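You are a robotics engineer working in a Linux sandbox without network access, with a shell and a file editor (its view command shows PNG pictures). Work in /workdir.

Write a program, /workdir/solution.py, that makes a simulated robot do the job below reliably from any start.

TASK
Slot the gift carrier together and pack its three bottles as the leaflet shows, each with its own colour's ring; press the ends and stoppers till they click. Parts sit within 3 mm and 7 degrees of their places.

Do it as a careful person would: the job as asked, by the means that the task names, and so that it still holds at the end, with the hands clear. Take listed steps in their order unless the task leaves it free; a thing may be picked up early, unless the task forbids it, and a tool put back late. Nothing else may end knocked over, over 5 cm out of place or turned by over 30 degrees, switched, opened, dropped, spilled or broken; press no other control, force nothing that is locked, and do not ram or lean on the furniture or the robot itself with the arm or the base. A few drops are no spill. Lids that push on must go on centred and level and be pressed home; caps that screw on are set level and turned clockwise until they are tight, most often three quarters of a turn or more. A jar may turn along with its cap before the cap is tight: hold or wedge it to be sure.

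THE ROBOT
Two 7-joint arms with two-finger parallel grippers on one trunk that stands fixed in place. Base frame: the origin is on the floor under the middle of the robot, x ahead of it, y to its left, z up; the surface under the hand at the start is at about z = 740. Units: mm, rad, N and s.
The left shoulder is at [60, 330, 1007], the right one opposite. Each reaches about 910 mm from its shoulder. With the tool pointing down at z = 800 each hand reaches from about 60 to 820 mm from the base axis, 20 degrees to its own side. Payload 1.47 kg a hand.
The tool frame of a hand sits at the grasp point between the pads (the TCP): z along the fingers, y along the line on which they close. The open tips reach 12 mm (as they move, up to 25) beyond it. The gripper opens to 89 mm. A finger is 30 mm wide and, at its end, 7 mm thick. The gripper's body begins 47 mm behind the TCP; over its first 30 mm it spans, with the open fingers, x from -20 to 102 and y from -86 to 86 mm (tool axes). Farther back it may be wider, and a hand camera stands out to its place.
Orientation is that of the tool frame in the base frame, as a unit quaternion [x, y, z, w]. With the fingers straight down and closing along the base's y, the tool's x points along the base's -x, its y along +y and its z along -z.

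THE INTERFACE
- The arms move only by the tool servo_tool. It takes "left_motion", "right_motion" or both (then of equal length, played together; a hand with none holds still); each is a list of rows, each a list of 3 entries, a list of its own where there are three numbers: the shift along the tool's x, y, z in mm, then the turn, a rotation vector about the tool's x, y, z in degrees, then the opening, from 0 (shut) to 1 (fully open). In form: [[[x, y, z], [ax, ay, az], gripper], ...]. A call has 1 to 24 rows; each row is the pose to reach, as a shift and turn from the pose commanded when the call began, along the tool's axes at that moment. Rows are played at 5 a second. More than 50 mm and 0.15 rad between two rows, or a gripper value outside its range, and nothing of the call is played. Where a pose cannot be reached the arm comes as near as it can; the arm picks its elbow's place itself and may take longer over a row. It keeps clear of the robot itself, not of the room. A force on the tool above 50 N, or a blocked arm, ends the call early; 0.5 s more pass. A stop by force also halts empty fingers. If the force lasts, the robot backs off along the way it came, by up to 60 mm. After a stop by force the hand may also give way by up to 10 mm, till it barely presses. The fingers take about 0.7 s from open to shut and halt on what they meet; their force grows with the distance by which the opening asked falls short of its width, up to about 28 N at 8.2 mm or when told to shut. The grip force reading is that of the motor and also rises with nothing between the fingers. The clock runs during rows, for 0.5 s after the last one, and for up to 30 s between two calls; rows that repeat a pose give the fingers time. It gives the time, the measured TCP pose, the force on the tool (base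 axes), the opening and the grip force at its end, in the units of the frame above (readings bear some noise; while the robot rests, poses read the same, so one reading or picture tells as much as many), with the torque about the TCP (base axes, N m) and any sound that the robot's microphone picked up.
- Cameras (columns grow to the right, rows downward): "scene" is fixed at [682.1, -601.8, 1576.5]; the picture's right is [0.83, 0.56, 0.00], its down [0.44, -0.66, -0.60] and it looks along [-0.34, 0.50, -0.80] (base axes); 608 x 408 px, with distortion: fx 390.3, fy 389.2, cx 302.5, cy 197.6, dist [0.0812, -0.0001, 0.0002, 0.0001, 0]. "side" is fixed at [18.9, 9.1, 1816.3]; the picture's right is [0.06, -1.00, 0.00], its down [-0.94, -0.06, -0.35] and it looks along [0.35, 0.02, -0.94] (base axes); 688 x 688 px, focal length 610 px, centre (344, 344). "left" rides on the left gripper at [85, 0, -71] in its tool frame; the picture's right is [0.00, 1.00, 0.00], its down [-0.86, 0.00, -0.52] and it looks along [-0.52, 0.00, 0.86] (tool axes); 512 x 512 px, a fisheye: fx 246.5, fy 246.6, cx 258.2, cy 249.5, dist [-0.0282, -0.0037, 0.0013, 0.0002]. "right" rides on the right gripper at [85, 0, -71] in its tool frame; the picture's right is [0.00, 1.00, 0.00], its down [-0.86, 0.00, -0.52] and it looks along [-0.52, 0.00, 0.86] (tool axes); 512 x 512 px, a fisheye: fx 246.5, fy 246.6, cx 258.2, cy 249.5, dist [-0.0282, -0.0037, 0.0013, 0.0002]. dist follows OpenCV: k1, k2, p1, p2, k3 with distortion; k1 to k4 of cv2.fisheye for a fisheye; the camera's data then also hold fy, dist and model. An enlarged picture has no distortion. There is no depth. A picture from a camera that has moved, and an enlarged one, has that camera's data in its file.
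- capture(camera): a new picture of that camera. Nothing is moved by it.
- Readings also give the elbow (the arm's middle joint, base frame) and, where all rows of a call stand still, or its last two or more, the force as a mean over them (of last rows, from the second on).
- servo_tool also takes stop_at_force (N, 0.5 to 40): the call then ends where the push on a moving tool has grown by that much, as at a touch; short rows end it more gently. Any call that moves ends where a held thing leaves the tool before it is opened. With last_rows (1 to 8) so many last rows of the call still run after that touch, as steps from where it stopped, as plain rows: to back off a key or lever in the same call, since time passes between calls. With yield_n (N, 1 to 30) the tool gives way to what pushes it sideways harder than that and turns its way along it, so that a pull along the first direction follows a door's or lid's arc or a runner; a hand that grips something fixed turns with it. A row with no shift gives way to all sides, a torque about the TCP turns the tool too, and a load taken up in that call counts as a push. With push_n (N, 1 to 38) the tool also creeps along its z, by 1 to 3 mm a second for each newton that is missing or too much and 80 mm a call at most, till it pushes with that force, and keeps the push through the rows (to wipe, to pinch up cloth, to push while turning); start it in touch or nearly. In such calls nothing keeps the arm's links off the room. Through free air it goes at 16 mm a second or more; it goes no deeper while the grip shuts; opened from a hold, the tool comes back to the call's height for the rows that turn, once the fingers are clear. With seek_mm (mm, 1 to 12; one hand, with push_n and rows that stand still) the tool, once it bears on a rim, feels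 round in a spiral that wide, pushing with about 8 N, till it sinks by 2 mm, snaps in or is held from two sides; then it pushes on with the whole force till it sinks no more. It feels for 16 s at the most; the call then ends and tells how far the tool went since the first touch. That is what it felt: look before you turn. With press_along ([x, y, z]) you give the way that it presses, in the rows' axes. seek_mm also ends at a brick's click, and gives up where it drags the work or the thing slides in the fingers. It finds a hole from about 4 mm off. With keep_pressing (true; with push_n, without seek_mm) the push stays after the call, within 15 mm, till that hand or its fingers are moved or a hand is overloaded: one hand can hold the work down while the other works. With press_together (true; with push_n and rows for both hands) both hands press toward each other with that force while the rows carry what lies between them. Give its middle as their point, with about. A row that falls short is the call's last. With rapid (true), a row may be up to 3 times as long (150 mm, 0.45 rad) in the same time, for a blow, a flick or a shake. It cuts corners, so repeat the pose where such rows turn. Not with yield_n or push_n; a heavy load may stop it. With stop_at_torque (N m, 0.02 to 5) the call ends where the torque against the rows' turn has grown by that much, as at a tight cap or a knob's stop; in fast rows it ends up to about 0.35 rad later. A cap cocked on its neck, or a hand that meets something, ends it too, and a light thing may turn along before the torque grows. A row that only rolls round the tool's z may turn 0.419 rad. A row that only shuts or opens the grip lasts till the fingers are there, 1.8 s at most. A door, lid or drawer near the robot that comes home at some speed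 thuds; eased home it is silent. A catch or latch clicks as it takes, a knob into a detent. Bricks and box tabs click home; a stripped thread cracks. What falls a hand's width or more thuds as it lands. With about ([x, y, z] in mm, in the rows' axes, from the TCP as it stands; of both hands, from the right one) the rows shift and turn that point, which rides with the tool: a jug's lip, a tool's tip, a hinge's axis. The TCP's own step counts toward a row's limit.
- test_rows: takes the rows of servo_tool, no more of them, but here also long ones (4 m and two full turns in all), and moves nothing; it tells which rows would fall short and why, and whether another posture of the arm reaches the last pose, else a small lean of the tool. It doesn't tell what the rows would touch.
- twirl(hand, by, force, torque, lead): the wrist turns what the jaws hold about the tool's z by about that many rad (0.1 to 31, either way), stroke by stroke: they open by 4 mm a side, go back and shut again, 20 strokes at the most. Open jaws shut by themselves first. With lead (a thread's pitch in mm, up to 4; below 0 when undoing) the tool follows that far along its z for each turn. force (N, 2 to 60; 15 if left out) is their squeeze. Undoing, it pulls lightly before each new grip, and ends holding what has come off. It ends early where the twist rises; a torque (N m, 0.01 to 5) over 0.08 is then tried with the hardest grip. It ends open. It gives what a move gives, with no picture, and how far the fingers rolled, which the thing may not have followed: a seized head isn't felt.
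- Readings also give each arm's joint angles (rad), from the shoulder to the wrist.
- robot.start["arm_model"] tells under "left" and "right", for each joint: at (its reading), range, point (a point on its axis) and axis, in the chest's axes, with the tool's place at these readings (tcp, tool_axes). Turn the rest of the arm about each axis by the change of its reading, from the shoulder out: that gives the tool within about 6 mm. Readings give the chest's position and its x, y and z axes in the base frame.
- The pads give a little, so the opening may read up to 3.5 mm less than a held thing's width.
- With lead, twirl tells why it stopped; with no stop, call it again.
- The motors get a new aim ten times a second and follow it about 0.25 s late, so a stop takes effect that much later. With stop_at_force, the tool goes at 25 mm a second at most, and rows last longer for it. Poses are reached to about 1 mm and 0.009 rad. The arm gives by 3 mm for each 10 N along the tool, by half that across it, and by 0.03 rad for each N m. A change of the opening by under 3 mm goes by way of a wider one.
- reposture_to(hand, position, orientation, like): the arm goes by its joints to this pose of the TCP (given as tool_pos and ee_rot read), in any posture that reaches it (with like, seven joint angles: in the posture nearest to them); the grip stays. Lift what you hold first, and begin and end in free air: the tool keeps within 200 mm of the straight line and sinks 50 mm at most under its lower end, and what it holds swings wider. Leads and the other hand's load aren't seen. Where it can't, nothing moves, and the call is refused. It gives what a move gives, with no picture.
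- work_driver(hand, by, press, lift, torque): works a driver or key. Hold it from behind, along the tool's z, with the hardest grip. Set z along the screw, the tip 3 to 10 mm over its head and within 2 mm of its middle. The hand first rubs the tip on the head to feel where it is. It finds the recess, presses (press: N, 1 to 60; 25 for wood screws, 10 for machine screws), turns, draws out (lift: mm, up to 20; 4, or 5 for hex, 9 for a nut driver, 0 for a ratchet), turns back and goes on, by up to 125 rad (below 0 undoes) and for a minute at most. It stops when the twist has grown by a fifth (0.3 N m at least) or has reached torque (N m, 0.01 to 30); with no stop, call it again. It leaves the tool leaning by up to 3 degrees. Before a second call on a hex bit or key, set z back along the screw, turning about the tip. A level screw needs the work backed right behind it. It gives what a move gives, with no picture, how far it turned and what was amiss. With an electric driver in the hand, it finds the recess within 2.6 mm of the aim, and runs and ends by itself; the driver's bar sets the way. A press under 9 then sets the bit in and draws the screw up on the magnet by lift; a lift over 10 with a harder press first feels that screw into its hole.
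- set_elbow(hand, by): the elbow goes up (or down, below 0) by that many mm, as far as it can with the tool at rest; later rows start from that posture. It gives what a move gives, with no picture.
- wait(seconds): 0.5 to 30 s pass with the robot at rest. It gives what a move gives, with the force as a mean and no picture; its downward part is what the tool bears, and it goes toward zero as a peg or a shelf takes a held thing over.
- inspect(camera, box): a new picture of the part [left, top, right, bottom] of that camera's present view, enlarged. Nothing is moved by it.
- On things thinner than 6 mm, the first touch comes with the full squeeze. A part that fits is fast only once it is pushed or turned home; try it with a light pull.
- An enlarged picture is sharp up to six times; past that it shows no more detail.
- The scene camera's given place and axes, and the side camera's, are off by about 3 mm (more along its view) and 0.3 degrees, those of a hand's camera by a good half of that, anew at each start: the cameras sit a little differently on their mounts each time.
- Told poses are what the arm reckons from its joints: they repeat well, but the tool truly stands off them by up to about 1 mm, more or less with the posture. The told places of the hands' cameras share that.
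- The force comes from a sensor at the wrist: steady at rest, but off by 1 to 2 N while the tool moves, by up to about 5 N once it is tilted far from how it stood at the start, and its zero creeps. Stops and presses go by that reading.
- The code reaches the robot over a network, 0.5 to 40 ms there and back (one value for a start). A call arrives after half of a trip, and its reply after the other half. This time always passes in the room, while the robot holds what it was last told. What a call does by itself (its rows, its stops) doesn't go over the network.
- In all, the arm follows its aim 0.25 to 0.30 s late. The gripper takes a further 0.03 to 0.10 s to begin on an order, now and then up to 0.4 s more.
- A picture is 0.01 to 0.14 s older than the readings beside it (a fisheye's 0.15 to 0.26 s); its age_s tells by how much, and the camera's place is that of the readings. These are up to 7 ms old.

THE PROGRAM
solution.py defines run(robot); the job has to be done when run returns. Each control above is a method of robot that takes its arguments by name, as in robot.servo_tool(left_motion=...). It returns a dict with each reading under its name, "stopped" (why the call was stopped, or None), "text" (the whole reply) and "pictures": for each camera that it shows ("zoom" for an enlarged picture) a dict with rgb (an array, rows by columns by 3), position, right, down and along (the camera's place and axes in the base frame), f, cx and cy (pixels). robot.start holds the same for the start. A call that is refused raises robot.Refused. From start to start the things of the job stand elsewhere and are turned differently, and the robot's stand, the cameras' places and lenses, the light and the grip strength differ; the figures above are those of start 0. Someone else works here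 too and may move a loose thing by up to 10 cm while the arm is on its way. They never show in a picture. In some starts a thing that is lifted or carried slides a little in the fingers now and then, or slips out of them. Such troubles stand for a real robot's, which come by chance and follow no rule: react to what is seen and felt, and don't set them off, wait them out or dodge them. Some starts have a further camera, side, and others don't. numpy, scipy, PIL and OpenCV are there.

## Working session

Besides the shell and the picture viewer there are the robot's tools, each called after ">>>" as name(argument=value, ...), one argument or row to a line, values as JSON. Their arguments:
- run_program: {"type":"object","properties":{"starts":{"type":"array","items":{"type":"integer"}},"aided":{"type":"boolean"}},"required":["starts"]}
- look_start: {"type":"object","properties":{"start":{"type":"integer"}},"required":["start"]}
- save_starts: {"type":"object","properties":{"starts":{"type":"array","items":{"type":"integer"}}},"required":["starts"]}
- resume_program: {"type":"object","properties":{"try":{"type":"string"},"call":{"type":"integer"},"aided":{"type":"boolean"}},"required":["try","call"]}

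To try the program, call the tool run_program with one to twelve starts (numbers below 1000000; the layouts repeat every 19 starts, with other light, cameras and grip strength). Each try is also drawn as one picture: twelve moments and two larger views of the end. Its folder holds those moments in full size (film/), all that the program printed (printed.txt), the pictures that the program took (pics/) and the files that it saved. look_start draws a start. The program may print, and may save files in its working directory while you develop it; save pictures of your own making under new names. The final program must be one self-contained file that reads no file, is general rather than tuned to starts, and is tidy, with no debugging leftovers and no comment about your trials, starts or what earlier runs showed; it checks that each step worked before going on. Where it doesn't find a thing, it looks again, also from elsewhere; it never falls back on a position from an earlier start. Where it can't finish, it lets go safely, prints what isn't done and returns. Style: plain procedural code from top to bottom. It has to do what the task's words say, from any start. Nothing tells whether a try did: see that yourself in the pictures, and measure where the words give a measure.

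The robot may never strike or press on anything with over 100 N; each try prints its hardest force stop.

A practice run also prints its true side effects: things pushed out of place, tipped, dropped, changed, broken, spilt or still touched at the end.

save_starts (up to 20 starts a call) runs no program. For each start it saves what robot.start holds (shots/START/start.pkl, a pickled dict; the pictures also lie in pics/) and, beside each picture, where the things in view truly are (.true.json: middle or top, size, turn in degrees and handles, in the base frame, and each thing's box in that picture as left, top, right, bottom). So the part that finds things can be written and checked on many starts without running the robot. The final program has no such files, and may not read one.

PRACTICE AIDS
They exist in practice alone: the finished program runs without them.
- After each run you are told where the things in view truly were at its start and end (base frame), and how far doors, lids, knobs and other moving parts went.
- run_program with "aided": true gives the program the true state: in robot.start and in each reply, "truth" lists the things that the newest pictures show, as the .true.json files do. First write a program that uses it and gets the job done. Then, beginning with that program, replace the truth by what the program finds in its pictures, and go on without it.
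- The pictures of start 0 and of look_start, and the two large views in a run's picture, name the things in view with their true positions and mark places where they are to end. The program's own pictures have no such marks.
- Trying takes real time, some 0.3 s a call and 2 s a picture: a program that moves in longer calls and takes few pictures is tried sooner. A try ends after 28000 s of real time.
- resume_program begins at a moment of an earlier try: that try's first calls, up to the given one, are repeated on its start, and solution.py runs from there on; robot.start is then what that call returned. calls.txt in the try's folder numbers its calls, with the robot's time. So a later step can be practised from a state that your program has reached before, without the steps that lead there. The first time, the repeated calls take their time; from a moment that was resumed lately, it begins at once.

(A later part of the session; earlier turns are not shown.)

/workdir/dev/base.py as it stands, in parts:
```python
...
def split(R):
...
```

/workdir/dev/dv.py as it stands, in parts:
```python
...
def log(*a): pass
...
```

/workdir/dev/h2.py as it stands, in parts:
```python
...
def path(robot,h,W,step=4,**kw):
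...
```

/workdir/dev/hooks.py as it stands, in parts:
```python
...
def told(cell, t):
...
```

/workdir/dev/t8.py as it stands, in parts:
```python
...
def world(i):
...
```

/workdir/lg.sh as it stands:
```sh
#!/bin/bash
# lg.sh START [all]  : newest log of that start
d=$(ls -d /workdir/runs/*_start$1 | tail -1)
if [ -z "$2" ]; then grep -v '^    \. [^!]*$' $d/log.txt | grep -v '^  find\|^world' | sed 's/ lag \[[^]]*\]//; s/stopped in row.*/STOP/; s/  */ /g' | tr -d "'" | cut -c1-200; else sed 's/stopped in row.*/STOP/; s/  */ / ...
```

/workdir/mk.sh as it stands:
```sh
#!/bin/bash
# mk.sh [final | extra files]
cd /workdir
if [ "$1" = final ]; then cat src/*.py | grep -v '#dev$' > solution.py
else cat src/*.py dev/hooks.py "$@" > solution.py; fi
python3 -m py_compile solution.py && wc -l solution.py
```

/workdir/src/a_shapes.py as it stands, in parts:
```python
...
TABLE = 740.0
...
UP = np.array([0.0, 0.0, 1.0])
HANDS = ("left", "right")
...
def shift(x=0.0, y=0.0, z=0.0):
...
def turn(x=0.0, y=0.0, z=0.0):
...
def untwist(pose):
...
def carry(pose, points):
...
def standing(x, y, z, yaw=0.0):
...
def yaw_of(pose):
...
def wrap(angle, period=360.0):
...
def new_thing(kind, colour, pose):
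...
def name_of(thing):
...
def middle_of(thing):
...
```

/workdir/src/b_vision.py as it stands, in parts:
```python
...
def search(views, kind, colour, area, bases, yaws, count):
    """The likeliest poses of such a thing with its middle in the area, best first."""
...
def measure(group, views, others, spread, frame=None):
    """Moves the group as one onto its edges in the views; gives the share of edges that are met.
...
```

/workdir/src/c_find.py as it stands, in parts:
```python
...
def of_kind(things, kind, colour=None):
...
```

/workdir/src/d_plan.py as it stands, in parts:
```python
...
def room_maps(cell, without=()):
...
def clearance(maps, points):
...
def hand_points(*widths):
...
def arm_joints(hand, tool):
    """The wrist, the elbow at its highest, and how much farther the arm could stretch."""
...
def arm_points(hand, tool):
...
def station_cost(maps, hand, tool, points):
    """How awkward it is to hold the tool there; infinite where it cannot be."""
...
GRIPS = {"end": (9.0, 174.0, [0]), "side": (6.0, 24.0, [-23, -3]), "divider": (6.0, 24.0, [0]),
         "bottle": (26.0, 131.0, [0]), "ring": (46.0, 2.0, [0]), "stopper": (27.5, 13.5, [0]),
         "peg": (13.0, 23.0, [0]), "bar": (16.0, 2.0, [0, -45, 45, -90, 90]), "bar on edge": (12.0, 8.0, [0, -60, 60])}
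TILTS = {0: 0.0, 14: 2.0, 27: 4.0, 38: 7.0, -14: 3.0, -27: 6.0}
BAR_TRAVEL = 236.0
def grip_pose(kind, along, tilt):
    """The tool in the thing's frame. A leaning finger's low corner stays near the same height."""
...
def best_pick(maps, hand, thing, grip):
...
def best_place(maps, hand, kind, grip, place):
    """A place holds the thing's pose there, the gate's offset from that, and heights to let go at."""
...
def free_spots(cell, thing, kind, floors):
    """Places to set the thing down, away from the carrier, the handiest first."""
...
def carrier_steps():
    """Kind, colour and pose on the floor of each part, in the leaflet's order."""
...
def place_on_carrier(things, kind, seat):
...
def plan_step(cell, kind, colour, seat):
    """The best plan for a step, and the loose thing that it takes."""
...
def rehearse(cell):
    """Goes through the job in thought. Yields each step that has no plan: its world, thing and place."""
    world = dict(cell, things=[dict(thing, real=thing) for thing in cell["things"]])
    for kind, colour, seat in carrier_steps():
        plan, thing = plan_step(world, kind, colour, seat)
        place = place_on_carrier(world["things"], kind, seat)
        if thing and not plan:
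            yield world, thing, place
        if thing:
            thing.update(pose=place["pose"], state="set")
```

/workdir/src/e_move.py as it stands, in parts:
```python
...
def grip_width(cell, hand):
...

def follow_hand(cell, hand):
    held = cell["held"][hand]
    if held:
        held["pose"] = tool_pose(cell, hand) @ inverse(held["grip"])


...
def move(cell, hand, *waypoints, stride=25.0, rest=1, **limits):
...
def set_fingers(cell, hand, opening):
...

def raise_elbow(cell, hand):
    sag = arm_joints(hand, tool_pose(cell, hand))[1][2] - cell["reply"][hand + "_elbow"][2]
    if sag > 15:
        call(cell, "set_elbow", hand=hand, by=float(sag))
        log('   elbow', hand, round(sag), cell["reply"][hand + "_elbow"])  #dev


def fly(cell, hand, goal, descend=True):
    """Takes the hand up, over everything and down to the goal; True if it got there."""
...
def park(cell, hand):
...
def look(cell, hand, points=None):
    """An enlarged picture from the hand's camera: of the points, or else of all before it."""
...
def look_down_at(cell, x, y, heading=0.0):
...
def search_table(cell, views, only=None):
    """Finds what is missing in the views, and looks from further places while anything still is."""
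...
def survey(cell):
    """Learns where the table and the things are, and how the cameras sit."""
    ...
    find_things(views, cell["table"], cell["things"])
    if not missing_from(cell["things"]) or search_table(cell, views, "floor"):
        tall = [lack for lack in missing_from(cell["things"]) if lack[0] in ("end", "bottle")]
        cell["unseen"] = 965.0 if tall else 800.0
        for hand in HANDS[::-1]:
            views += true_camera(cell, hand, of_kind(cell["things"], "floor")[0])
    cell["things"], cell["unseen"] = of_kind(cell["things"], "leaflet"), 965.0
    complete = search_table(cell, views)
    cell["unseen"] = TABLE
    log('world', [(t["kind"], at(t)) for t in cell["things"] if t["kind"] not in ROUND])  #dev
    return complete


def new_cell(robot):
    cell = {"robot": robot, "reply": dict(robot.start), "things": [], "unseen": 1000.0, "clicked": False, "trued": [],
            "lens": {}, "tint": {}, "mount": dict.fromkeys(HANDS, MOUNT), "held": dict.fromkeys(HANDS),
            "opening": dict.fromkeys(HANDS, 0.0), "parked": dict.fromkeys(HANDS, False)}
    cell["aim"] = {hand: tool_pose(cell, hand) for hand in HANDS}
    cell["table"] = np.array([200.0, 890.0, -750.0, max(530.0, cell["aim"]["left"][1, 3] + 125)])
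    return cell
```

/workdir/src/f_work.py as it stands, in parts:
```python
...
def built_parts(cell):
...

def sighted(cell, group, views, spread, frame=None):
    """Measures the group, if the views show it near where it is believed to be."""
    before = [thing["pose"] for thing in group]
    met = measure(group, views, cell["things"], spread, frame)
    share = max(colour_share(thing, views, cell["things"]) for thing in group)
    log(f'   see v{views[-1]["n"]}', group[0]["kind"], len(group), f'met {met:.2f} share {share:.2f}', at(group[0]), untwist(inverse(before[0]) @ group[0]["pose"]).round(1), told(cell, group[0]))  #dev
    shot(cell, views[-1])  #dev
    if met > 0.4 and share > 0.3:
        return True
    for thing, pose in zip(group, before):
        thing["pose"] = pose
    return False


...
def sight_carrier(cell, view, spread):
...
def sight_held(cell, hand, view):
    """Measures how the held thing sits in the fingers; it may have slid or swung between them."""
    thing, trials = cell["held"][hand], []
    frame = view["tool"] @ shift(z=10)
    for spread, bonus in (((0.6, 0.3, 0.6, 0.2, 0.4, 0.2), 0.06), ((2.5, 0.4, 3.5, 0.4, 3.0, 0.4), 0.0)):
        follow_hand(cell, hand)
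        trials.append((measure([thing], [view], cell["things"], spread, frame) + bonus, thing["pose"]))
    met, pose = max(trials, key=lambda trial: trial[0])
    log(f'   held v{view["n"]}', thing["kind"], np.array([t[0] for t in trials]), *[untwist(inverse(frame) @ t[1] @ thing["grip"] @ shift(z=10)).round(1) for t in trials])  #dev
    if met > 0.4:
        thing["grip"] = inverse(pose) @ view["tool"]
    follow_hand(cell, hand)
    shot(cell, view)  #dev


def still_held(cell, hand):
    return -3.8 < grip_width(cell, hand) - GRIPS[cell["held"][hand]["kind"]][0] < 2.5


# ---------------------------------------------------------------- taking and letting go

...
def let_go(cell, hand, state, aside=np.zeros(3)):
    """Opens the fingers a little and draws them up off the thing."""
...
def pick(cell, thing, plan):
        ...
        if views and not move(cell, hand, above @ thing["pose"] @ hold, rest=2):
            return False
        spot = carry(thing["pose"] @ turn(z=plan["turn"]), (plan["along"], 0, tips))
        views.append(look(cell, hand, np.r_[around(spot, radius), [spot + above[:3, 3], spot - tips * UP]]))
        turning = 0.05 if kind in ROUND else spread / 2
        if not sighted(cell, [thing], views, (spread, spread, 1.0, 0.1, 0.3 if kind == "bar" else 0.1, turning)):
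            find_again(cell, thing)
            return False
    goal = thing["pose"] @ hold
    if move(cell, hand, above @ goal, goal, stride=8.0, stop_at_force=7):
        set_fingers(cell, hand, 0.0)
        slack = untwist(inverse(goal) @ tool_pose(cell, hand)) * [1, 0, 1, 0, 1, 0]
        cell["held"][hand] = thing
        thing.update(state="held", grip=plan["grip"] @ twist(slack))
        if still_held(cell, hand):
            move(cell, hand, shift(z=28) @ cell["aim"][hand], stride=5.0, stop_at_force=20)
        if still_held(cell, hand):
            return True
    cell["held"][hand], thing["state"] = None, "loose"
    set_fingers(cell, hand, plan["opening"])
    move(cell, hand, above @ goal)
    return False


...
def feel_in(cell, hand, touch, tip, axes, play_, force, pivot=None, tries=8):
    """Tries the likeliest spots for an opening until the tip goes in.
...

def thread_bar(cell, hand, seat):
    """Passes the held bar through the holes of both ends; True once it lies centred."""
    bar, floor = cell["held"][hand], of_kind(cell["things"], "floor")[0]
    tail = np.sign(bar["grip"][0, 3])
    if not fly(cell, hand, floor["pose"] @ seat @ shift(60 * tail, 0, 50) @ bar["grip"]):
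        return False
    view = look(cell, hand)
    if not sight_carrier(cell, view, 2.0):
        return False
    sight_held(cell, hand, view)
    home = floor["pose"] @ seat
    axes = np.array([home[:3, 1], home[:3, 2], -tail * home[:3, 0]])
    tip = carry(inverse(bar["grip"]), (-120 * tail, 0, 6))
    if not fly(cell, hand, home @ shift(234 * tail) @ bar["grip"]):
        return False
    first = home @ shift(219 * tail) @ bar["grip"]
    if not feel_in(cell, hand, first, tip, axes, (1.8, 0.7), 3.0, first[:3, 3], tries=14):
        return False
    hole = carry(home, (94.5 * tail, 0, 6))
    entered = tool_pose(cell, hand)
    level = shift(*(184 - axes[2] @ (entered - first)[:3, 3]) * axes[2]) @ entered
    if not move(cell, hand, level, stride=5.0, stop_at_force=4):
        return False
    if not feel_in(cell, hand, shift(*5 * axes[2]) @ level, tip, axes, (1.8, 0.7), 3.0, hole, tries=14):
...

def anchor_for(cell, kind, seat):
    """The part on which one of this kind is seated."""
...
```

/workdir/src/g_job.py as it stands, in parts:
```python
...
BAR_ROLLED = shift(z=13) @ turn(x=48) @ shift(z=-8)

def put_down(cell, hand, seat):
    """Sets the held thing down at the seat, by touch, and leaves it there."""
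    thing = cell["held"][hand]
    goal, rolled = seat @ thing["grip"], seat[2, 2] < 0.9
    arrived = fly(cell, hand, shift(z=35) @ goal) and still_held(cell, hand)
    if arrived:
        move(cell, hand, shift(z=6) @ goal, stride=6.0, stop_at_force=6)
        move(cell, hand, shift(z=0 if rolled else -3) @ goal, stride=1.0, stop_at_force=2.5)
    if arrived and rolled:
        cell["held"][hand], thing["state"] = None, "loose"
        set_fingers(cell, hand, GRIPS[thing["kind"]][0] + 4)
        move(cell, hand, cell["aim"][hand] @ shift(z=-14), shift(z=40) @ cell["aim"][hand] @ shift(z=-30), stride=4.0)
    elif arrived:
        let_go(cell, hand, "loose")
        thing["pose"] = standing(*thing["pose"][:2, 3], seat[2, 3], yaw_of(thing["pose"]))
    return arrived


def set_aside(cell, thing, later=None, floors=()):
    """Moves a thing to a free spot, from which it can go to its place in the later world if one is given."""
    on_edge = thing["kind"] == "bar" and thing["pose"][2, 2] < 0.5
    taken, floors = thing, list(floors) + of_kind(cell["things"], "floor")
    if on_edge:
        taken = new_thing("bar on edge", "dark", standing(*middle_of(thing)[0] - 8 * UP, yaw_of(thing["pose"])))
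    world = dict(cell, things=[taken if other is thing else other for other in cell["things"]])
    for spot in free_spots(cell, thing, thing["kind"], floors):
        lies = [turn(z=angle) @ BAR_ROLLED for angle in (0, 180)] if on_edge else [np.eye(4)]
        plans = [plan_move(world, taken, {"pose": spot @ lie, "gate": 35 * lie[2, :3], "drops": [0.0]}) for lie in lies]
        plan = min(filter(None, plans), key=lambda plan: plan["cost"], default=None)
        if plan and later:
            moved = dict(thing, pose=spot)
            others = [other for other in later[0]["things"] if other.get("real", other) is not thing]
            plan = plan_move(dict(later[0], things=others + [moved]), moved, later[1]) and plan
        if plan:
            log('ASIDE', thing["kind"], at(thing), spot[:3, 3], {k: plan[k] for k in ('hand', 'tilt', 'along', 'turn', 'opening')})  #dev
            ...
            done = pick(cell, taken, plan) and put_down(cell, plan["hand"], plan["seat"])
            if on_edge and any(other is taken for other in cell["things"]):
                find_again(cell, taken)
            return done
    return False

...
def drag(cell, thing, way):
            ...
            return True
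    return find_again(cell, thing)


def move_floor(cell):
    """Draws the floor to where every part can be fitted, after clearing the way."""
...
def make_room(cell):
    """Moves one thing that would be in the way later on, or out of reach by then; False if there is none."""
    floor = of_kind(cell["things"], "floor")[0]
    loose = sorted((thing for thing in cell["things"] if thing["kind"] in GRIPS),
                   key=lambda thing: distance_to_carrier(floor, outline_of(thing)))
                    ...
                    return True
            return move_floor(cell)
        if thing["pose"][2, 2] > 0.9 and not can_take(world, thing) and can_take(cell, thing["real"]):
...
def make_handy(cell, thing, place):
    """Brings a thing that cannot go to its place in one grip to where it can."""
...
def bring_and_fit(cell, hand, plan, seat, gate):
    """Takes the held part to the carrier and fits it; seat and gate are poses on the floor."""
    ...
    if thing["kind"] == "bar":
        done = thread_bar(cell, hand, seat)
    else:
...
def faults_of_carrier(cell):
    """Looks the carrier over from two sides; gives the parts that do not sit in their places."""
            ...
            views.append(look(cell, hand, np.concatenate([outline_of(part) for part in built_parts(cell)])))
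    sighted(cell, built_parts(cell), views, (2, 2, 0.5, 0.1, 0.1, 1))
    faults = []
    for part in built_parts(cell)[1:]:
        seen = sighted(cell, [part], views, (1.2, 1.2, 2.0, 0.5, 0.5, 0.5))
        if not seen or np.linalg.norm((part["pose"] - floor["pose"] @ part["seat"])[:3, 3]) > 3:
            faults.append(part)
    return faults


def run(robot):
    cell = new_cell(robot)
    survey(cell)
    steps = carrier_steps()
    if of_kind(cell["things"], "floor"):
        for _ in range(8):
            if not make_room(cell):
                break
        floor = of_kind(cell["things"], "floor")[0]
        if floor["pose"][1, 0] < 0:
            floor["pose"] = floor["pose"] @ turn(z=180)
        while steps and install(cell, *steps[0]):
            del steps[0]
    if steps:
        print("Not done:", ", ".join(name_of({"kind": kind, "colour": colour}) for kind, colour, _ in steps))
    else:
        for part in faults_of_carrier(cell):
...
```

```bash
cd /workdir; cat dev/dv.py | head -50; cat > /tmp/a.py <<'E'
import sys; sys.path.insert(0,'/workdir/dev')
from t8 import *
c=world(8); bar=of_kind(c['things'],'bar')[0]; print(bar['pose'].round(2)); print([(t['kind'],t['pose'][:3,3].round()) for t in c['things']]); print(c['table'])
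taken = new_thing("bar on edge", "dark", standing(*middle_of(bar)[0] - 8 * UP, yaw_of(bar["pose"])))
w=dict(c,things=[taken if o is bar else o for o in c['things']]); m=room_maps(w,[taken])
for h in HANDS:
  for a in (0,-60,60):
    print(h,a,[round(best_pick(m,h,taken,grip_pose('bar on edge',a,t))[0],1) for t in TILTS])
S=free_spots(c,bar,'bar',of_kind(c['things'],'floor')); print(len(S))
for spot in S[:6]:
  for ang in (0,180):
    lie=turn(z=ang)@BAR_ROLLED
    for h in HANDS:
      tool=spot@lie@grip_pose('bar on edge',0,0); P=carry(tool,hand_points(19.))
      print(spot[:3,3].round(),ang,h,arm_joints(h,tool)[2].round(),clearance(m,P),P[:,2].min().round(1),clearance(m,arm_points(h,tool)),arm_points(h,tool)[:,2].min().round())
E
python3 /tmp/a.py
```

```text
"""offline helpers"""
import sys,json,glob,re,ast,pickle,time,copy,os
os.environ['OPENBLAS_NUM_THREADS']='1'
sys.path.insert(0,'/workdir'); sys.path.insert(0,'/workdir/dev')
def log(*a): pass
def shot(*a): pass
for f in sorted(glob.glob('/workdir/src/*.py')): exec(compile(open(f).read(),f,'exec'))
np.set_printoptions(suppress=True,precision=2,linewidth=200); cv2.setNumThreads(1)
from mont import montage
from tt import truth
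MOUNT0=np.eye(4); MOUNT0[:3,:3]=Rotation.from_matrix(np.array([[0,1,0],[-.8556,0,-.5176],[-.5176,0,.8556]]).T).as_matrix(); MOUNT0[:3,3]=85,0,-71.2
def loadv(f,hand=None,w=89):
    c=json.load(open(f.replace('.png','.json'))); rgb=cv2.imread(f)[:,:,::-1].astype(np.float32)
    P=np.eye(4); P[:3,:3]=Rotation.from_matrix(np.array([c['right'],c['down'],c['along']]).T).as_matrix(); P[:3,3]=c['position']
    v=dict(rgb=rgb,pose=P,focal=np.array([c['f'],c.get('fy',c['f'])]),centre=np.array([c['cx'],c['cy']]),dist=c.get('dist',[0]*4),model=c.get('model','pinhole'),covers=[],hand=hand,file=f,clear=np.ones(rgb.shape[:2],bool))
    if hand: v['tool']=P@inverse(MOUNT0); v=mask_out(v,np.delete(hand_solids(w),[4,5],0),v['tool'],2)
    return v
HT={'floor':16,'end':214,'side':50,'divider':52,'bar':12,'bottle':150,'ring':12,'stopper':26,'peg':34}
def tthings(L):
    out=[]
    for t in L:
        n=t['name'].split(); k=n[-1]
        if k not in HT: continue
        col=n[0] if k in('bottle','ring') else {'end':'light','side':'light','peg':'green'}.get(k,'dark')
        T=standing(*t['centre'],t['yaw']+(90 if k in('end','divider') else 0))@turn(x=90 if t['tilt']==90 else 0)@shift(z=-HT[k]/2)
        out.append(new_thing(k,col,T))
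    return out
def rdir(st): return glob.glob(f'/workdir/runs/00[78]_start{st}')[0]
def survey(st,zoom=True):
    d=rdir(st)+'/pics/'
    if zoom: F=sorted(glob.glob(d+'*zoom.png'))[:8]
    else: F=[f for f in sorted(glob.glob(d+'*left.png')+glob.glob(d+'*right.png')) if '000_' not in f][:8]
    V=[loadv(f,'left' if i<4 else 'right') for i,f in enumerate(F)]
    for h in (V[:4],V[4:]):
        r=table_colour(h)
        for v in h: v['table']=r
    return V
def overlay(v,things,others=None,s=2):
    im=cv2.resize((v['rgb']*np.where(v['clear'],1,.6)[...,None]).astype(np.uint8),None,fx=s,fy=s,interpolation=cv2.INTER_CUBIC)
    for t in things:
        r=edge_samples(t,v,others if others is not None else things)
        for u,k in zip(project(v,r[:,:3]),r[:,6:9].any(1)):
            cv2.circle(im,tuple(np.round(((u+.5)*s-.5)*8).astype(int).tolist()),5,(255,0,255) if k else (0,255,255),-1,cv2.LINE_AA,3)
    return im
def calviews(st,hand):
    L=[l for l in open(rdir(st)+'/log.txt') if l.startswith(hand+' pos')][:4]
    F=sorted(glob.glob(rdir(st)+'/pics/*zoom.png'))[8:]; F=F[:4] if hand=='left' else F[6:10]
    V=[]
    for l,f in zip(L,F):
        p,q=[ast.literal_eval(x) for x in re.findall(r'\[[^\]]*\]',l)[:2]]
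[[ -0.03   0.    -1.   340.  ]
 [ -1.    -0.     0.03 368.79]
 [  0.     1.     0.   748.  ]
 [  0.     0.     0.     1.  ]]
[('leaflet', array([703.,  75., 738.])), ('parts tray', array([498., 312., 740.])), ('bottle tray', array([ 497., -234.,  740.])), ('stopper', array([366.,  67., 740.])), ('stopper', array([343.,   7., 740.])), ('stopper', array([ 299., -207.,  740.])), ('bottle', array([ 580., -155.,  746.])), ('ring', array([ 436., -225.,  746.])), ('divider', array([573., 265., 746.])), ('divider', array([576., 311., 746.])), ('end', array([578., 359., 746.])), ('end', array([581., 407., 746.])), ('floor', array([537.,  32., 740.])), ('side', array([378., 318., 746.])), ('side', array([423., 315., 746.])), ('bar', array([340., 369., 748.])), ('peg', array([491., 295., 746.])), ('peg', array([591., 124., 740.])), ('bottle', array([ 716., -341.,  740.])), ('ring', array([ 465., -431.,  740.])), ('bottle', array([ 600., -313.,  746.])), ('ring', array([ 566., -229.,  746.]))]
[ 300.  985. -565.  680.]
left 0 [inf, inf, inf, inf, inf, inf]
left -60 [inf, inf, inf, inf, inf, inf]
left 60 [inf, inf, inf, inf, inf, inf]
right 0 [inf, inf, inf, inf, inf, inf]
right -60 [inf, inf, inf, inf, inf, inf]
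right 60 [inf, inf, inf, inf, inf, inf]
30
[ 541. -467.  740.] 0 left -433.0 24.0 740.7 24.0 839.0
[ 541. -467.  740.] 0 right 37.0 24.0 740.7 24.0 839.0
[ 541. -467.  740.] 180 left -41.0 -2.0 740.7 24.0 824.0
[ 541. -467.  740.] 180 right 186.0 -2.0 740.7 24.0 839.0
[ 484. -490.  740.] 0 left -414.0 24.0 740.7 24.0 839.0
[ 484. -490.  740.] 0 right 132.0 24.0 740.7 24.0 839.0
[ 484. -490.  740.] 180 left -41.0 -2.0 740.7 24.0 833.0
[ 484. -490.  740.] 180 right 209.0 -2.0 740.7 24.0 839.0
[466. 492. 740.] 0 left 140.0 20.0 740.7 -2.0 839.0
[466. 492. 740.] 0 right -411.0 20.0 740.7 -2.0 839.0
[466. 492. 740.] 180 left 185.0 -2.0 740.7 24.0 839.0
[466. 492. 740.] 180 right -33.0 -2.0 740.7 24.0 831.0
[ 642. -414.  740.] 0 left -418.0 24.0 740.7 24.0 839.0
[ 642. -414.  740.] 0 right 45.0 24.0 740.7 24.0 839.0
[ 642. -414.  740.] 180 left -76.0 -2.0 740.7 -2.0 839.0
[ 642. -414.  740.] 180 right 152.0 -2.0 740.7 -2.0 839.0
[ 447. -503.  740.] 0 left -72.0 -2.0 740.7 24.0 839.0
[ 447. -503.  740.] 0 right 260.0 -2.0 740.7 24.0 839.0
[ 447. -503.  740.] 180 left -368.0 24.0 740.7 24.0 839.0
[ 447. -503.  740.] 180 right 225.0 24.0 740.7 24.0 839.0
[ 627. -447.  740.] 0 left -459.0 24.0 740.7 24.0 839.0
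[ 627. -447.  740.] 0 right -2.0 24.0 740.7 24.0 839.0
[ 627. -447.  740.] 180 left -75.0 -2.0 740.7 -2.0 829.0
[ 627. -447.  740.] 180 right 222.0 -2.0 740.7 -2.0 839.0
```

```bash
cd /workdir; cat > /tmp/ed.py <<'E'
import re
def sub(f,a,b,n=1):
    s=open('/workdir/src/'+f).read(); assert s.count(a)>=1,(f,a); assert n!=1 or s.count(a)==1,(f,a,s.count(a)); open('/workdir/src/'+f,'w').write(s.replace(a,b))
def fn(f,name,new):
    s=open('/workdir/src/'+f).read(); m=re.search(r'^def '+name+r'\(.*?(?=^\S|\Z)',s[0:],re.S|re.M)
    i=s.index('def '+name+'('); j=re.search(r'\n\n\n|\n*\Z',s[i:]).start()+i
    open('/workdir/src/'+f,'w').write(s[:i]+new.strip('\n')+s[j:] if new.strip() else s[:i]+s[j:].lstrip('\n'))
E
cp /tmp/ed.py dev/ed.py; cp -r src /tmp/src_024; cat > /tmp/e1.py <<'E'
import sys; sys.path.insert(0,'/workdir/dev')
from ed import *
sub('d_plan.py','"bar on edge": (12.0, 8.0, [0, -60, 60])','\n         "bar on edge": (12.0, 8.0, [0, -60, 60, -100, 100])')
sub('d_plan.py','-90, 90]), \n','-90, 90]),\n')
sub('d_plan.py','for kind, colour, seat in carrier_steps():\n        plan, thing = plan_step(world','for kind, colour, seat in cell["steps"]:\n        plan, thing = plan_step(world')
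sub('d_plan.py','Goes through the job in thought.','Goes through the rest of the job in thought.')
fn('f_work.py','still_held','')
sub('e_move.py','def follow_hand(','''def still_held(cell, hand):
    return -3.8 < grip_width(cell, hand) - GRIPS[cell["held"][hand]["kind"]][0] < 2.5


def follow_hand(''')
sub('e_move.py','''        raise_elbow(cell, hand)
    return False
''','''        if cell["held"][hand] and not still_held(cell, hand):
            break
        raise_elbow(cell, hand)
    return False
''')
sub('e_move.py','''"parked": dict.fromkeys(HANDS, False)}''','''"parked": dict.fromkeys(HANDS, False),
            "steps": carrier_steps(), "rearranged": True}''')
sub('f_work.py','if met > 0.4 and share > 0.3:','if met > least and share > 0.3:')
sub('f_work.py','def sighted(cell, group, views, spread, frame=None):','def sighted(cell, group, views, spread, least=0.6):')
sub('f_work.py','met = measure(group, views, cell["things"], spread, frame)\n    share','met = measure(group, views, cell["things"], spread)\n    share')
sub('f_work.py','''    cell["unseen"] = TABLE
    return found
''','''    cell.update(unseen=TABLE, rearranged=True)
    return found


def find_carrier(cell):
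    """Looks for the floor, and what stands on it, round about where it was."""
    parts = built_parts(cell)
    before, others = parts[0]["pose"], [thing for thing in cell["things"] if thing["state"] == "loose"]
    x, y, _ = before[:3, 3]
    cell["unseen"] = 965.0
    views = look_down_at(cell, x + 30, y + 90) + look_down_at(cell, x + 30, y - 90)
    cell["unseen"] = TABLE
    places = search(views, "floor", "dark", [x - 140, x + 140, y - 140, y + 140], [TABLE], np.arange(0, 180, 3), 6)
    trials = []
    for pose in [before] + [pose for _, pose in places]:
        pose = standing(*pose[:3, 3], yaw_of(before) + wrap(yaw_of(pose) - yaw_of(before), 180))
        group = [dict(part, pose=pose @ inverse(before) @ part["pose"]) for part in parts]
        rest = [thing for thing in others if thing is not parts[0]]
        trials.append((measure(group, views, rest + group, (4, 4, 0.5, 0.1, 0.1, 2)), group))
    met, group = max(trials, key=lambda trial: trial[0])
    log('  CARRIER', np.array([t[0] for t in trials]), at(group[0]))  #dev
    if met > 0.55:
        cell["rearranged"] |= np.linalg.norm((group[0]["pose"] - before)[:2, 3]) > 6
        for part, seen in zip(parts, group):
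            part["pose"] = seen["pose"]
    return met > 0.55
''')
sub('f_work.py','''    for spread, bonus in (((0.6, 0.3, 0.6, 0.2, 0.4, 0.2), 0.06), ((2.5, 0.4, 3.5, 0.4, 3.0, 0.4), 0.0)):
        follow_hand(cell, hand)
        trials.append((measure([thing], [view], cell["things"], spread, frame) + bonus, thing["pose"]))
''','''    for slide, swing, bonus in ((0.6, 0.4, 0.06), (3.0, 3.0, 0.0), (7.0, 8.0, -0.05)):
        follow_hand(cell, hand)
        met = measure([thing], [view], cell["things"], (slide, 0.3, slide, 0.3, swing, 0.3), frame)
        trials.append((met + bonus, thing["pose"]))
''')
sub('f_work.py','''*[untwist(inverse(frame) @ t[1] @ thing["grip"] @ shift(z=10)).round(1) for t in trials])''','''untwist(inverse(frame) @ pose @ thing["grip"] @ shift(z=10)).round(1), told(cell, dict(thing, pose=pose)))''')
sub('f_work.py','''    goal = thing["pose"] @ hold
''','''    goal, thing["rested"] = thing["pose"] @ hold, thing["pose"]
''')
sub('f_work.py','''    cell["held"][hand], thing["state"] = None, "loose"
    set_fingers(cell, hand, plan["opening"])
''','''    cell["held"][hand] = None
    thing.update(state="loose", pose=thing["rested"])
    set_fingers(cell, hand, plan["opening"])
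''')
sub('f_work.py','''def thread_bar(cell, hand, seat):
    """Passes the held bar through the holes of both ends; True once it lies centred."""
    bar, floor = cell["held"][hand], of_kind(cell["things"], "floor")[0]
    tail = np.sign(bar["grip"][0, 3])
    if not fly(cell, hand, floor["pose"] @ seat @ shift(60 * tail, 0, 50) @ bar["grip"]):
        return False
    view = look(cell, hand)
    if not sight_carrier(cell, view, 2.0):
        return False
    sight_held(cell, hand, view)
    home = floor["pose"] @ seat
    axes = np.array([home[:3, 1], home[:3, 2], -tail * home[:3, 0]])
    tip = carry(inverse(bar["grip"]), (-120 * tail, 0, 6))
    if not fly(cell, hand, home @ shift(234 * tail) @ bar["grip"]):
        return False
    first = home''','''def thread_bar(cell, hand, home, tail):
    """Passes the held bar through the holes of both ends; True once it lies centred."""
    bar = cell["held"][hand]
    axes = np.array([home[:3, 1], home[:3, 2], -tail * home[:3, 0]])
    tip = carry(inverse(bar["grip"]), (-120 * tail, 0, 6))
    first = home''')
sub('f_work.py','''def anchor_for(''','''def fit_bar(cell, hand, seat):
    """Looks at the carrier and the held bar and threads it; draws it out again where that fails."""
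    bar, floor = cell["held"][hand], of_kind(cell["things"], "floor")[0]
    tail = np.sign(bar["grip"][0, 3])
    for _ in range(2):
        if not fly(cell, hand, floor["pose"] @ seat @ shift(60 * tail, 0, 50) @ bar["grip"]):
            break
        view = look(cell, hand)
        if not sight_carrier(cell, view, 2.5):
            break
        sight_held(cell, hand, view)
        home = floor["pose"] @ seat
        if not fly(cell, hand, home @ shift(234 * tail) @ bar["grip"]):
            break
        if thread_bar(cell, hand, home, tail):
            return True
        way_out = (234 - tail * carry(inverse(home), bar["pose"][:3, 3])[0]) * tail * home[:3, 0]
        if not still_held(cell, hand) or not move(cell, hand, shift(*way_out) @ cell["aim"][hand], stride=5.0, stop_at_force=6):
            break
    return False


def anchor_for(''')
fn('g_job.py','put_down','''
def put_down(cell, hand, seat):
    """Sets the held thing down at the seat, by touch, and leaves it there."""
    thing = cell["held"][hand]
    goal, tip = seat @ thing["grip"], inverse(thing["grip"])[:3, 3]
    axes = (turn(z=yaw_of(seat))[:3, :3] * [1, 1, -1]).T
    if not (fly(cell, hand, shift(z=35) @ goal) and feel_in(cell, hand, shift(z=11) @ goal, tip, axes, (2.0, 0.6), 4.0)):
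        return False
    rolled, height = seat[2, 2] < 0.9, thing["pose"][2, 3] - seat[2, 3]
    move(cell, hand, shift(z=-height - (0 if rolled else 3)) @ cell["aim"][hand], stride=1.0, stop_at_force=2.5)
    if rolled:
        cell["held"][hand], thing["state"] = None, "loose"
        set_fingers(cell, hand, GRIPS[thing["kind"]][0] + 4)
        move(cell, hand, cell["aim"][hand] @ shift(z=-14), shift(z=40) @ cell["aim"][hand] @ shift(z=-30), stride=4.0)
    else:
        let_go(cell, hand, "loose")
        thing["pose"] = standing(*thing["pose"][:2, 3], seat[2, 3], yaw_of(thing["pose"]))
    return True


def free_hand(cell, hand):
    """Sets what the hand holds down where it stood, or on a free spot; looks for it if it has slipped out."""
    thing = cell["held"][hand]
    seats = [thing["rested"]] + free_spots(cell, thing, thing["kind"], of_kind(cell["things"], "floor"))
    maps, fingers = room_maps(cell), hand_points(GRIPS[thing["kind"]][0] + 7)
    seats[1:] = [seat for seat in seats[1:] if station_cost(maps, hand, seat @ thing["grip"], fingers) < np.inf]
    for seat in seats[:3]:
        if still_held(cell, hand) and put_down(cell, hand, seat):
            return
    if not still_held(cell, hand):
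        cell["held"][hand] = None
        move(cell, hand, shift(z=40) @ cell["aim"][hand], stride=8.0, stop_at_force=10)
        find_again(cell, thing)
''')
sub('g_job.py','''            if on_edge and any(other is taken for other in cell["things"]):
''','''            if cell["held"][plan["hand"]]:
                free_hand(cell, plan["hand"])
            if on_edge and any(other is taken for other in cell["things"]):
''')
sub('g_job.py','''    return find_again(cell, thing)


def move_floor''','''    return find_carrier(cell) if thing["kind"] == "floor" else find_again(cell, thing)


def move_floor''')
sub('g_job.py','''    loose = sorted((thing for thing in cell["things"] if thing["kind"] in GRIPS),''','''    loose = sorted((thing for thing in cell["things"] if thing["kind"] in GRIPS and thing["state"] == "loose"),''')
sub('g_job.py','''            return move_floor(cell)''','''            return len(built_parts(cell)) == 1 and move_floor(cell)''')
sub('g_job.py','''        done = thread_bar(cell, hand, seat)''','''        done = fit_bar(cell, hand, seat)''')
fn('g_job.py','install','''
def try_step(cell, kind, colour, seat):
    """Fetches a part of that kind and colour and fits it at its seat on the floor; True once it is there."""
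    plan, thing = plan_step(cell, kind, colour, seat)
    floor = of_kind(cell["things"], "floor")[0]
    if not plan:
        make_handy(cell, thing, place_on_carrier(cell["things"], kind, seat))
        return False
    log('STEP', colour, kind, seat[:2, 3], plan["hand"], 'tilt', plan["tilt"], plan["along"], plan["opening"], plan["drop"], round(plan["cost"], 1), round(time.time() - T0))  #dev
    turned, gate = (inverse(floor["pose"]) @ plan[name] for name in ("seat", "gate"))
    if not pick(cell, thing, plan):
        return False
    if bring_and_fit(cell, plan["hand"], plan, turned, gate):
        return True
    free_hand(cell, plan["hand"])
    if not any(cell["held"].values()):
        find_carrier(cell)
    return False


def build(cell):
    """Works through the steps; gives up on one that fails again and again, or whose part is nowhere."""
    failures = 0
    while cell["steps"] and failures < 7 and not any(cell["held"].values()):
        kind, colour, seat = cell["steps"][0]
        if not any(thing["state"] == "loose" for thing in of_kind(cell["things"], kind, colour)):
            failures += 3
            search_table(cell, [], kind)
        elif cell["rearranged"]:
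            cell["rearranged"] = cell["clearings"] < 12 and make_room(cell)
            cell["clearings"] += cell["rearranged"]
        elif try_step(cell, kind, colour, seat):
            failures, cell["steps"] = 0, cell["steps"][1:]
        else:
            failures += 1
''')
sub('e_move.py','"rearranged": True}','"rearranged": True, "clearings": 0}')
sub('g_job.py','''views, (2, 2, 0.5, 0.1, 0.1, 1))
    faults = []
    for part in built_parts(cell)[1:]:
        seen = sighted(cell, [part], views, (1.2, 1.2, 2.0, 0.5, 0.5, 0.5))
        if not seen or np.linalg.norm((part["pose"] - floor["pose"] @ part["seat"])[:3, 3]) > 3:
            faults.append(part)
    return faults''','''views, (2, 2, 0.5, 0.1, 0.1, 1), 0.4)
    return [part for part in built_parts(cell) if not sighted(cell, [part], views, (0.5, 0.5, 0.5, 0.2, 0.2, 0.2), 0.3)]''')
fn('g_job.py','run','''
def run(robot):
    cell = new_cell(robot)
    survey(cell)
    for floor in of_kind(cell["things"], "floor"):
        floor["pose"] = floor["pose"] @ turn(z=180 * (floor["pose"][1, 0] < 0))
        build(cell)
    if cell["steps"]:
        print("Not done:", ", ".join(name_of({"kind": kind, "colour": colour}) for kind, colour, _ in cell["steps"]))
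    else:
        for part in faults_of_carrier(cell):
            print("Not seen in its place:", name_of(part))
    for hand in HANDS:
        park(cell, hand)
    log('END', time.time() - T0)  #dev
''')
E
python3 /tmp/e1.py; cat > dev/t11.py <<'E'
import sys; sys.path.insert(0,'/workdir/dev')
from t8 import *
import dv
def at(t): return t['pose'][:3,3].round()
def lg(*a):
    if not (a[0]=='STEP' and a[-2]<12): print('  ',*a,flush=True)
dv.log=lg; dv.at=at; dv.T0=time.time()
def pick(c,t,p): c['held'][p['hand']]=t; return True
def put_down(c,h,seat): t=c['held'][h]; t['pose']=seat; c['held'][h]=None; return True
def find_again(c,t): t.update(kind='bar',pose=standing(*t['pose'][:2,3],740,yaw_of(t['pose'])))
def drag(c,t,way): lg('DRAG',t['kind'],way); t['pose']=shift(*way)@t['pose']; return True
def bring(c,h,p,seat,gate): t=c['held'][h]; t.update(pose=p['seat'],state='set',seat=seat); c['held'][h]=None; return True
dv.pick=pick; dv.put_down=put_down; dv.find_again=find_again; dv.drag=drag; dv.bring_and_fit=bring; dv.search_table=lambda *a:0
for i in map(int,sys.argv[1:]):
    c=world(i); c.update(held={},steps=carrier_steps(),rearranged=True,clearings=0); t0=time.time(); print('layout',i)
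    build(c); print('   left',len(c['steps']),round(time.time()-t0))
E
python3 dev/t11.py 8 7; ./mk.sh
```

```text
layout 8
   SNAG bar [340. 369. 748.]
   ASIDE bar [340. 369. 748.] [ 527.1  -235.48  746.  ] {'hand': 'left', 'tilt': 0, 'along': 100, 'turn': 180, 'opening': 20.0}
   left 3 23
layout 7
   ASIDE bar [608.  77. 756.] [425.91  42.35 740.  ] {'hand': 'left', 'tilt': 0, 'along': 0, 'turn': 0, 'opening': 32.0}
   SNAG side [472. 317. 746.]
   ASIDE bottle [518. -14. 740.] [ 566.44 -257.68  746.  ] {'hand': 'right', 'tilt': 0, 'along': 0, 'turn': 285, 'opening': 42.0}
   DRAG floor [-55.   0.   0.]
   STEP green peg [-106.6    0. ] right tilt -27 0 29.0 11.5 12.5 72
   left 0 49
1797 solution.py
```

```bash
cd /workdir; cat > /tmp/a.py <<'E'
import sys; sys.argv=['x']; sys.path.insert(0,'/workdir/dev')
exec(open('/workdir/dev/t11.py').read())
c=world(8); c.update(held={},steps=carrier_steps(),rearranged=True,clearings=0); build(c)
bar=of_kind(c['things'],'bar')[0]; print(bar['pose'].round(2), bar['state'])
pl=place_on_carrier(c['things'],'bar',c['steps'][0][2]); m=room_maps(c,[bar])
for h in HANDS:
  for a in (-117,117):
    print(h,a,[round(best_pick(m,h,bar,grip_pose('bar',a,t))[0],1) for t in TILTS],[round(best_place(m,h,'bar',grip_pose('bar',a,t),pl)[0],1) for t in TILTS])
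E
python3 /tmp/a.py
```

```text
   SNAG bar [340. 369. 748.]
   ASIDE bar [340. 369. 748.] [ 527.1  -235.48  746.  ] {'hand': 'left', 'tilt': 0, 'along': 100, 'turn': 180, 'opening': 20.0}
[[  -0.63    0.78    0.    531.72]
 [  -0.78   -0.63    0.   -239.21]
 [   0.      0.      1.    740.  ]
 [   0.      0.      0.      1.  ]] loose
left -117 [inf, inf, inf, inf, inf, inf] [np.float64(2.6), np.float64(3.0), np.float64(3.5), np.float64(3.7), np.float64(2.3), np.float64(2.1)]
left 117 [inf, inf, inf, inf, inf, inf] [np.float64(2.7), np.float64(2.8), np.float64(2.9), np.float64(3.1), np.float64(3.0), np.float64(3.4)]
right -117 [inf, inf, inf, inf, inf, inf] [np.float64(2.3), np.float64(2.4), np.float64(2.4), np.float64(2.4), np.float64(2.2), np.float64(2.3)]
right 117 [inf, inf, inf, inf, inf, inf] [np.float64(3.0), np.float64(3.1), np.float64(3.3), np.float64(3.8), np.float64(2.9), np.float64(2.8)]
```

```bash
cd /workdir; sed -i "s/standing(\*t\['pose'\]\[:2,3\],740,/standing(*t['pose'][:2,3],ground_under(c['things'],t['pose'][:3,3]),/" dev/t11.py; python3 dev/t11.py 8; cat > dev/sm.sh <<'E'
#!/bin/bash
# sm.sh START... : only the unusual lines of the newest log
for s in "$@"; do echo "== $s"; /workdir/lg.sh $s | python3 -c "
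import sys,re
step=''
for l in sys.stdin:
    l=l.rstrip(); p=False
    if l.startswith('STEP'):
        key=l.split(']')[0]; p=key==step.split(']')[0]; step=l; shown=False
        if p: print('AGAIN',l); shown=True
        continue
    m=re.search(r'met ([\d.]+) share ([\d.]+)',l)
    if l.startswith(' see'):
        if 'floor 19' in l: break
        p=(0<float(m[1])<.7) or (float(m[1])==0 and 'bottle 1' not in l) or 0<float(m[2])<.4
    elif l.startswith(' held'):
        a=[[float(x) for x in g.split()] for g in re.findall(r'\[([^\]]*)\]',l)]; p=max(a[0])<.7 or max(map(abs,a[1]))>1.6
    elif l.startswith(' feel'): p=not l.startswith(' feel [0. 0.]')
    elif l.startswith(' home?'): p=float(l.split()[1])>(12.7 if 'peg' in step else 21 if 'ring' in step else 1.5) or ('False' in l and ('end' in step or 'stopper' in step))
    elif l.startswith(' . '): p='heard: snap' not in l and not ('STOP' in l and ('force=1' in l or 'force=3.0' in l))
    elif l.startswith((' bar to',' elbow','table',' mount')): p=False
    else: p=True
    if p:
        if step and not shown: print(step); shown=True
        print(l)
"; done
E
chmod +x dev/sm.sh; dev/sm.sh 5 14
```

```text
layout 8
   SNAG bar [340. 369. 748.]
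   ASIDE bar [340. 369. 748.] [ 527.1  -235.48  746.  ] {'hand': 'left', 'tilt': 0, 'along': 100, 'turn': 180, 'opening': 20.0}
   left 0 22
== 5
STEP green peg [-106.6 0. ] right tilt 0 0 29.0 11.5 6.1 958
 feel [ 0. -0.5] [-0.25 -0.21 5.1 ]
== 14
STEP green peg [106.6 0. ] left tilt 14 0 29.0 11.5 9.0 940
 feel [0. 0.5] [0.67 0.64 2.54]
 feel [-0.75 0.25] [-0.31 -0.22 5.44]
```

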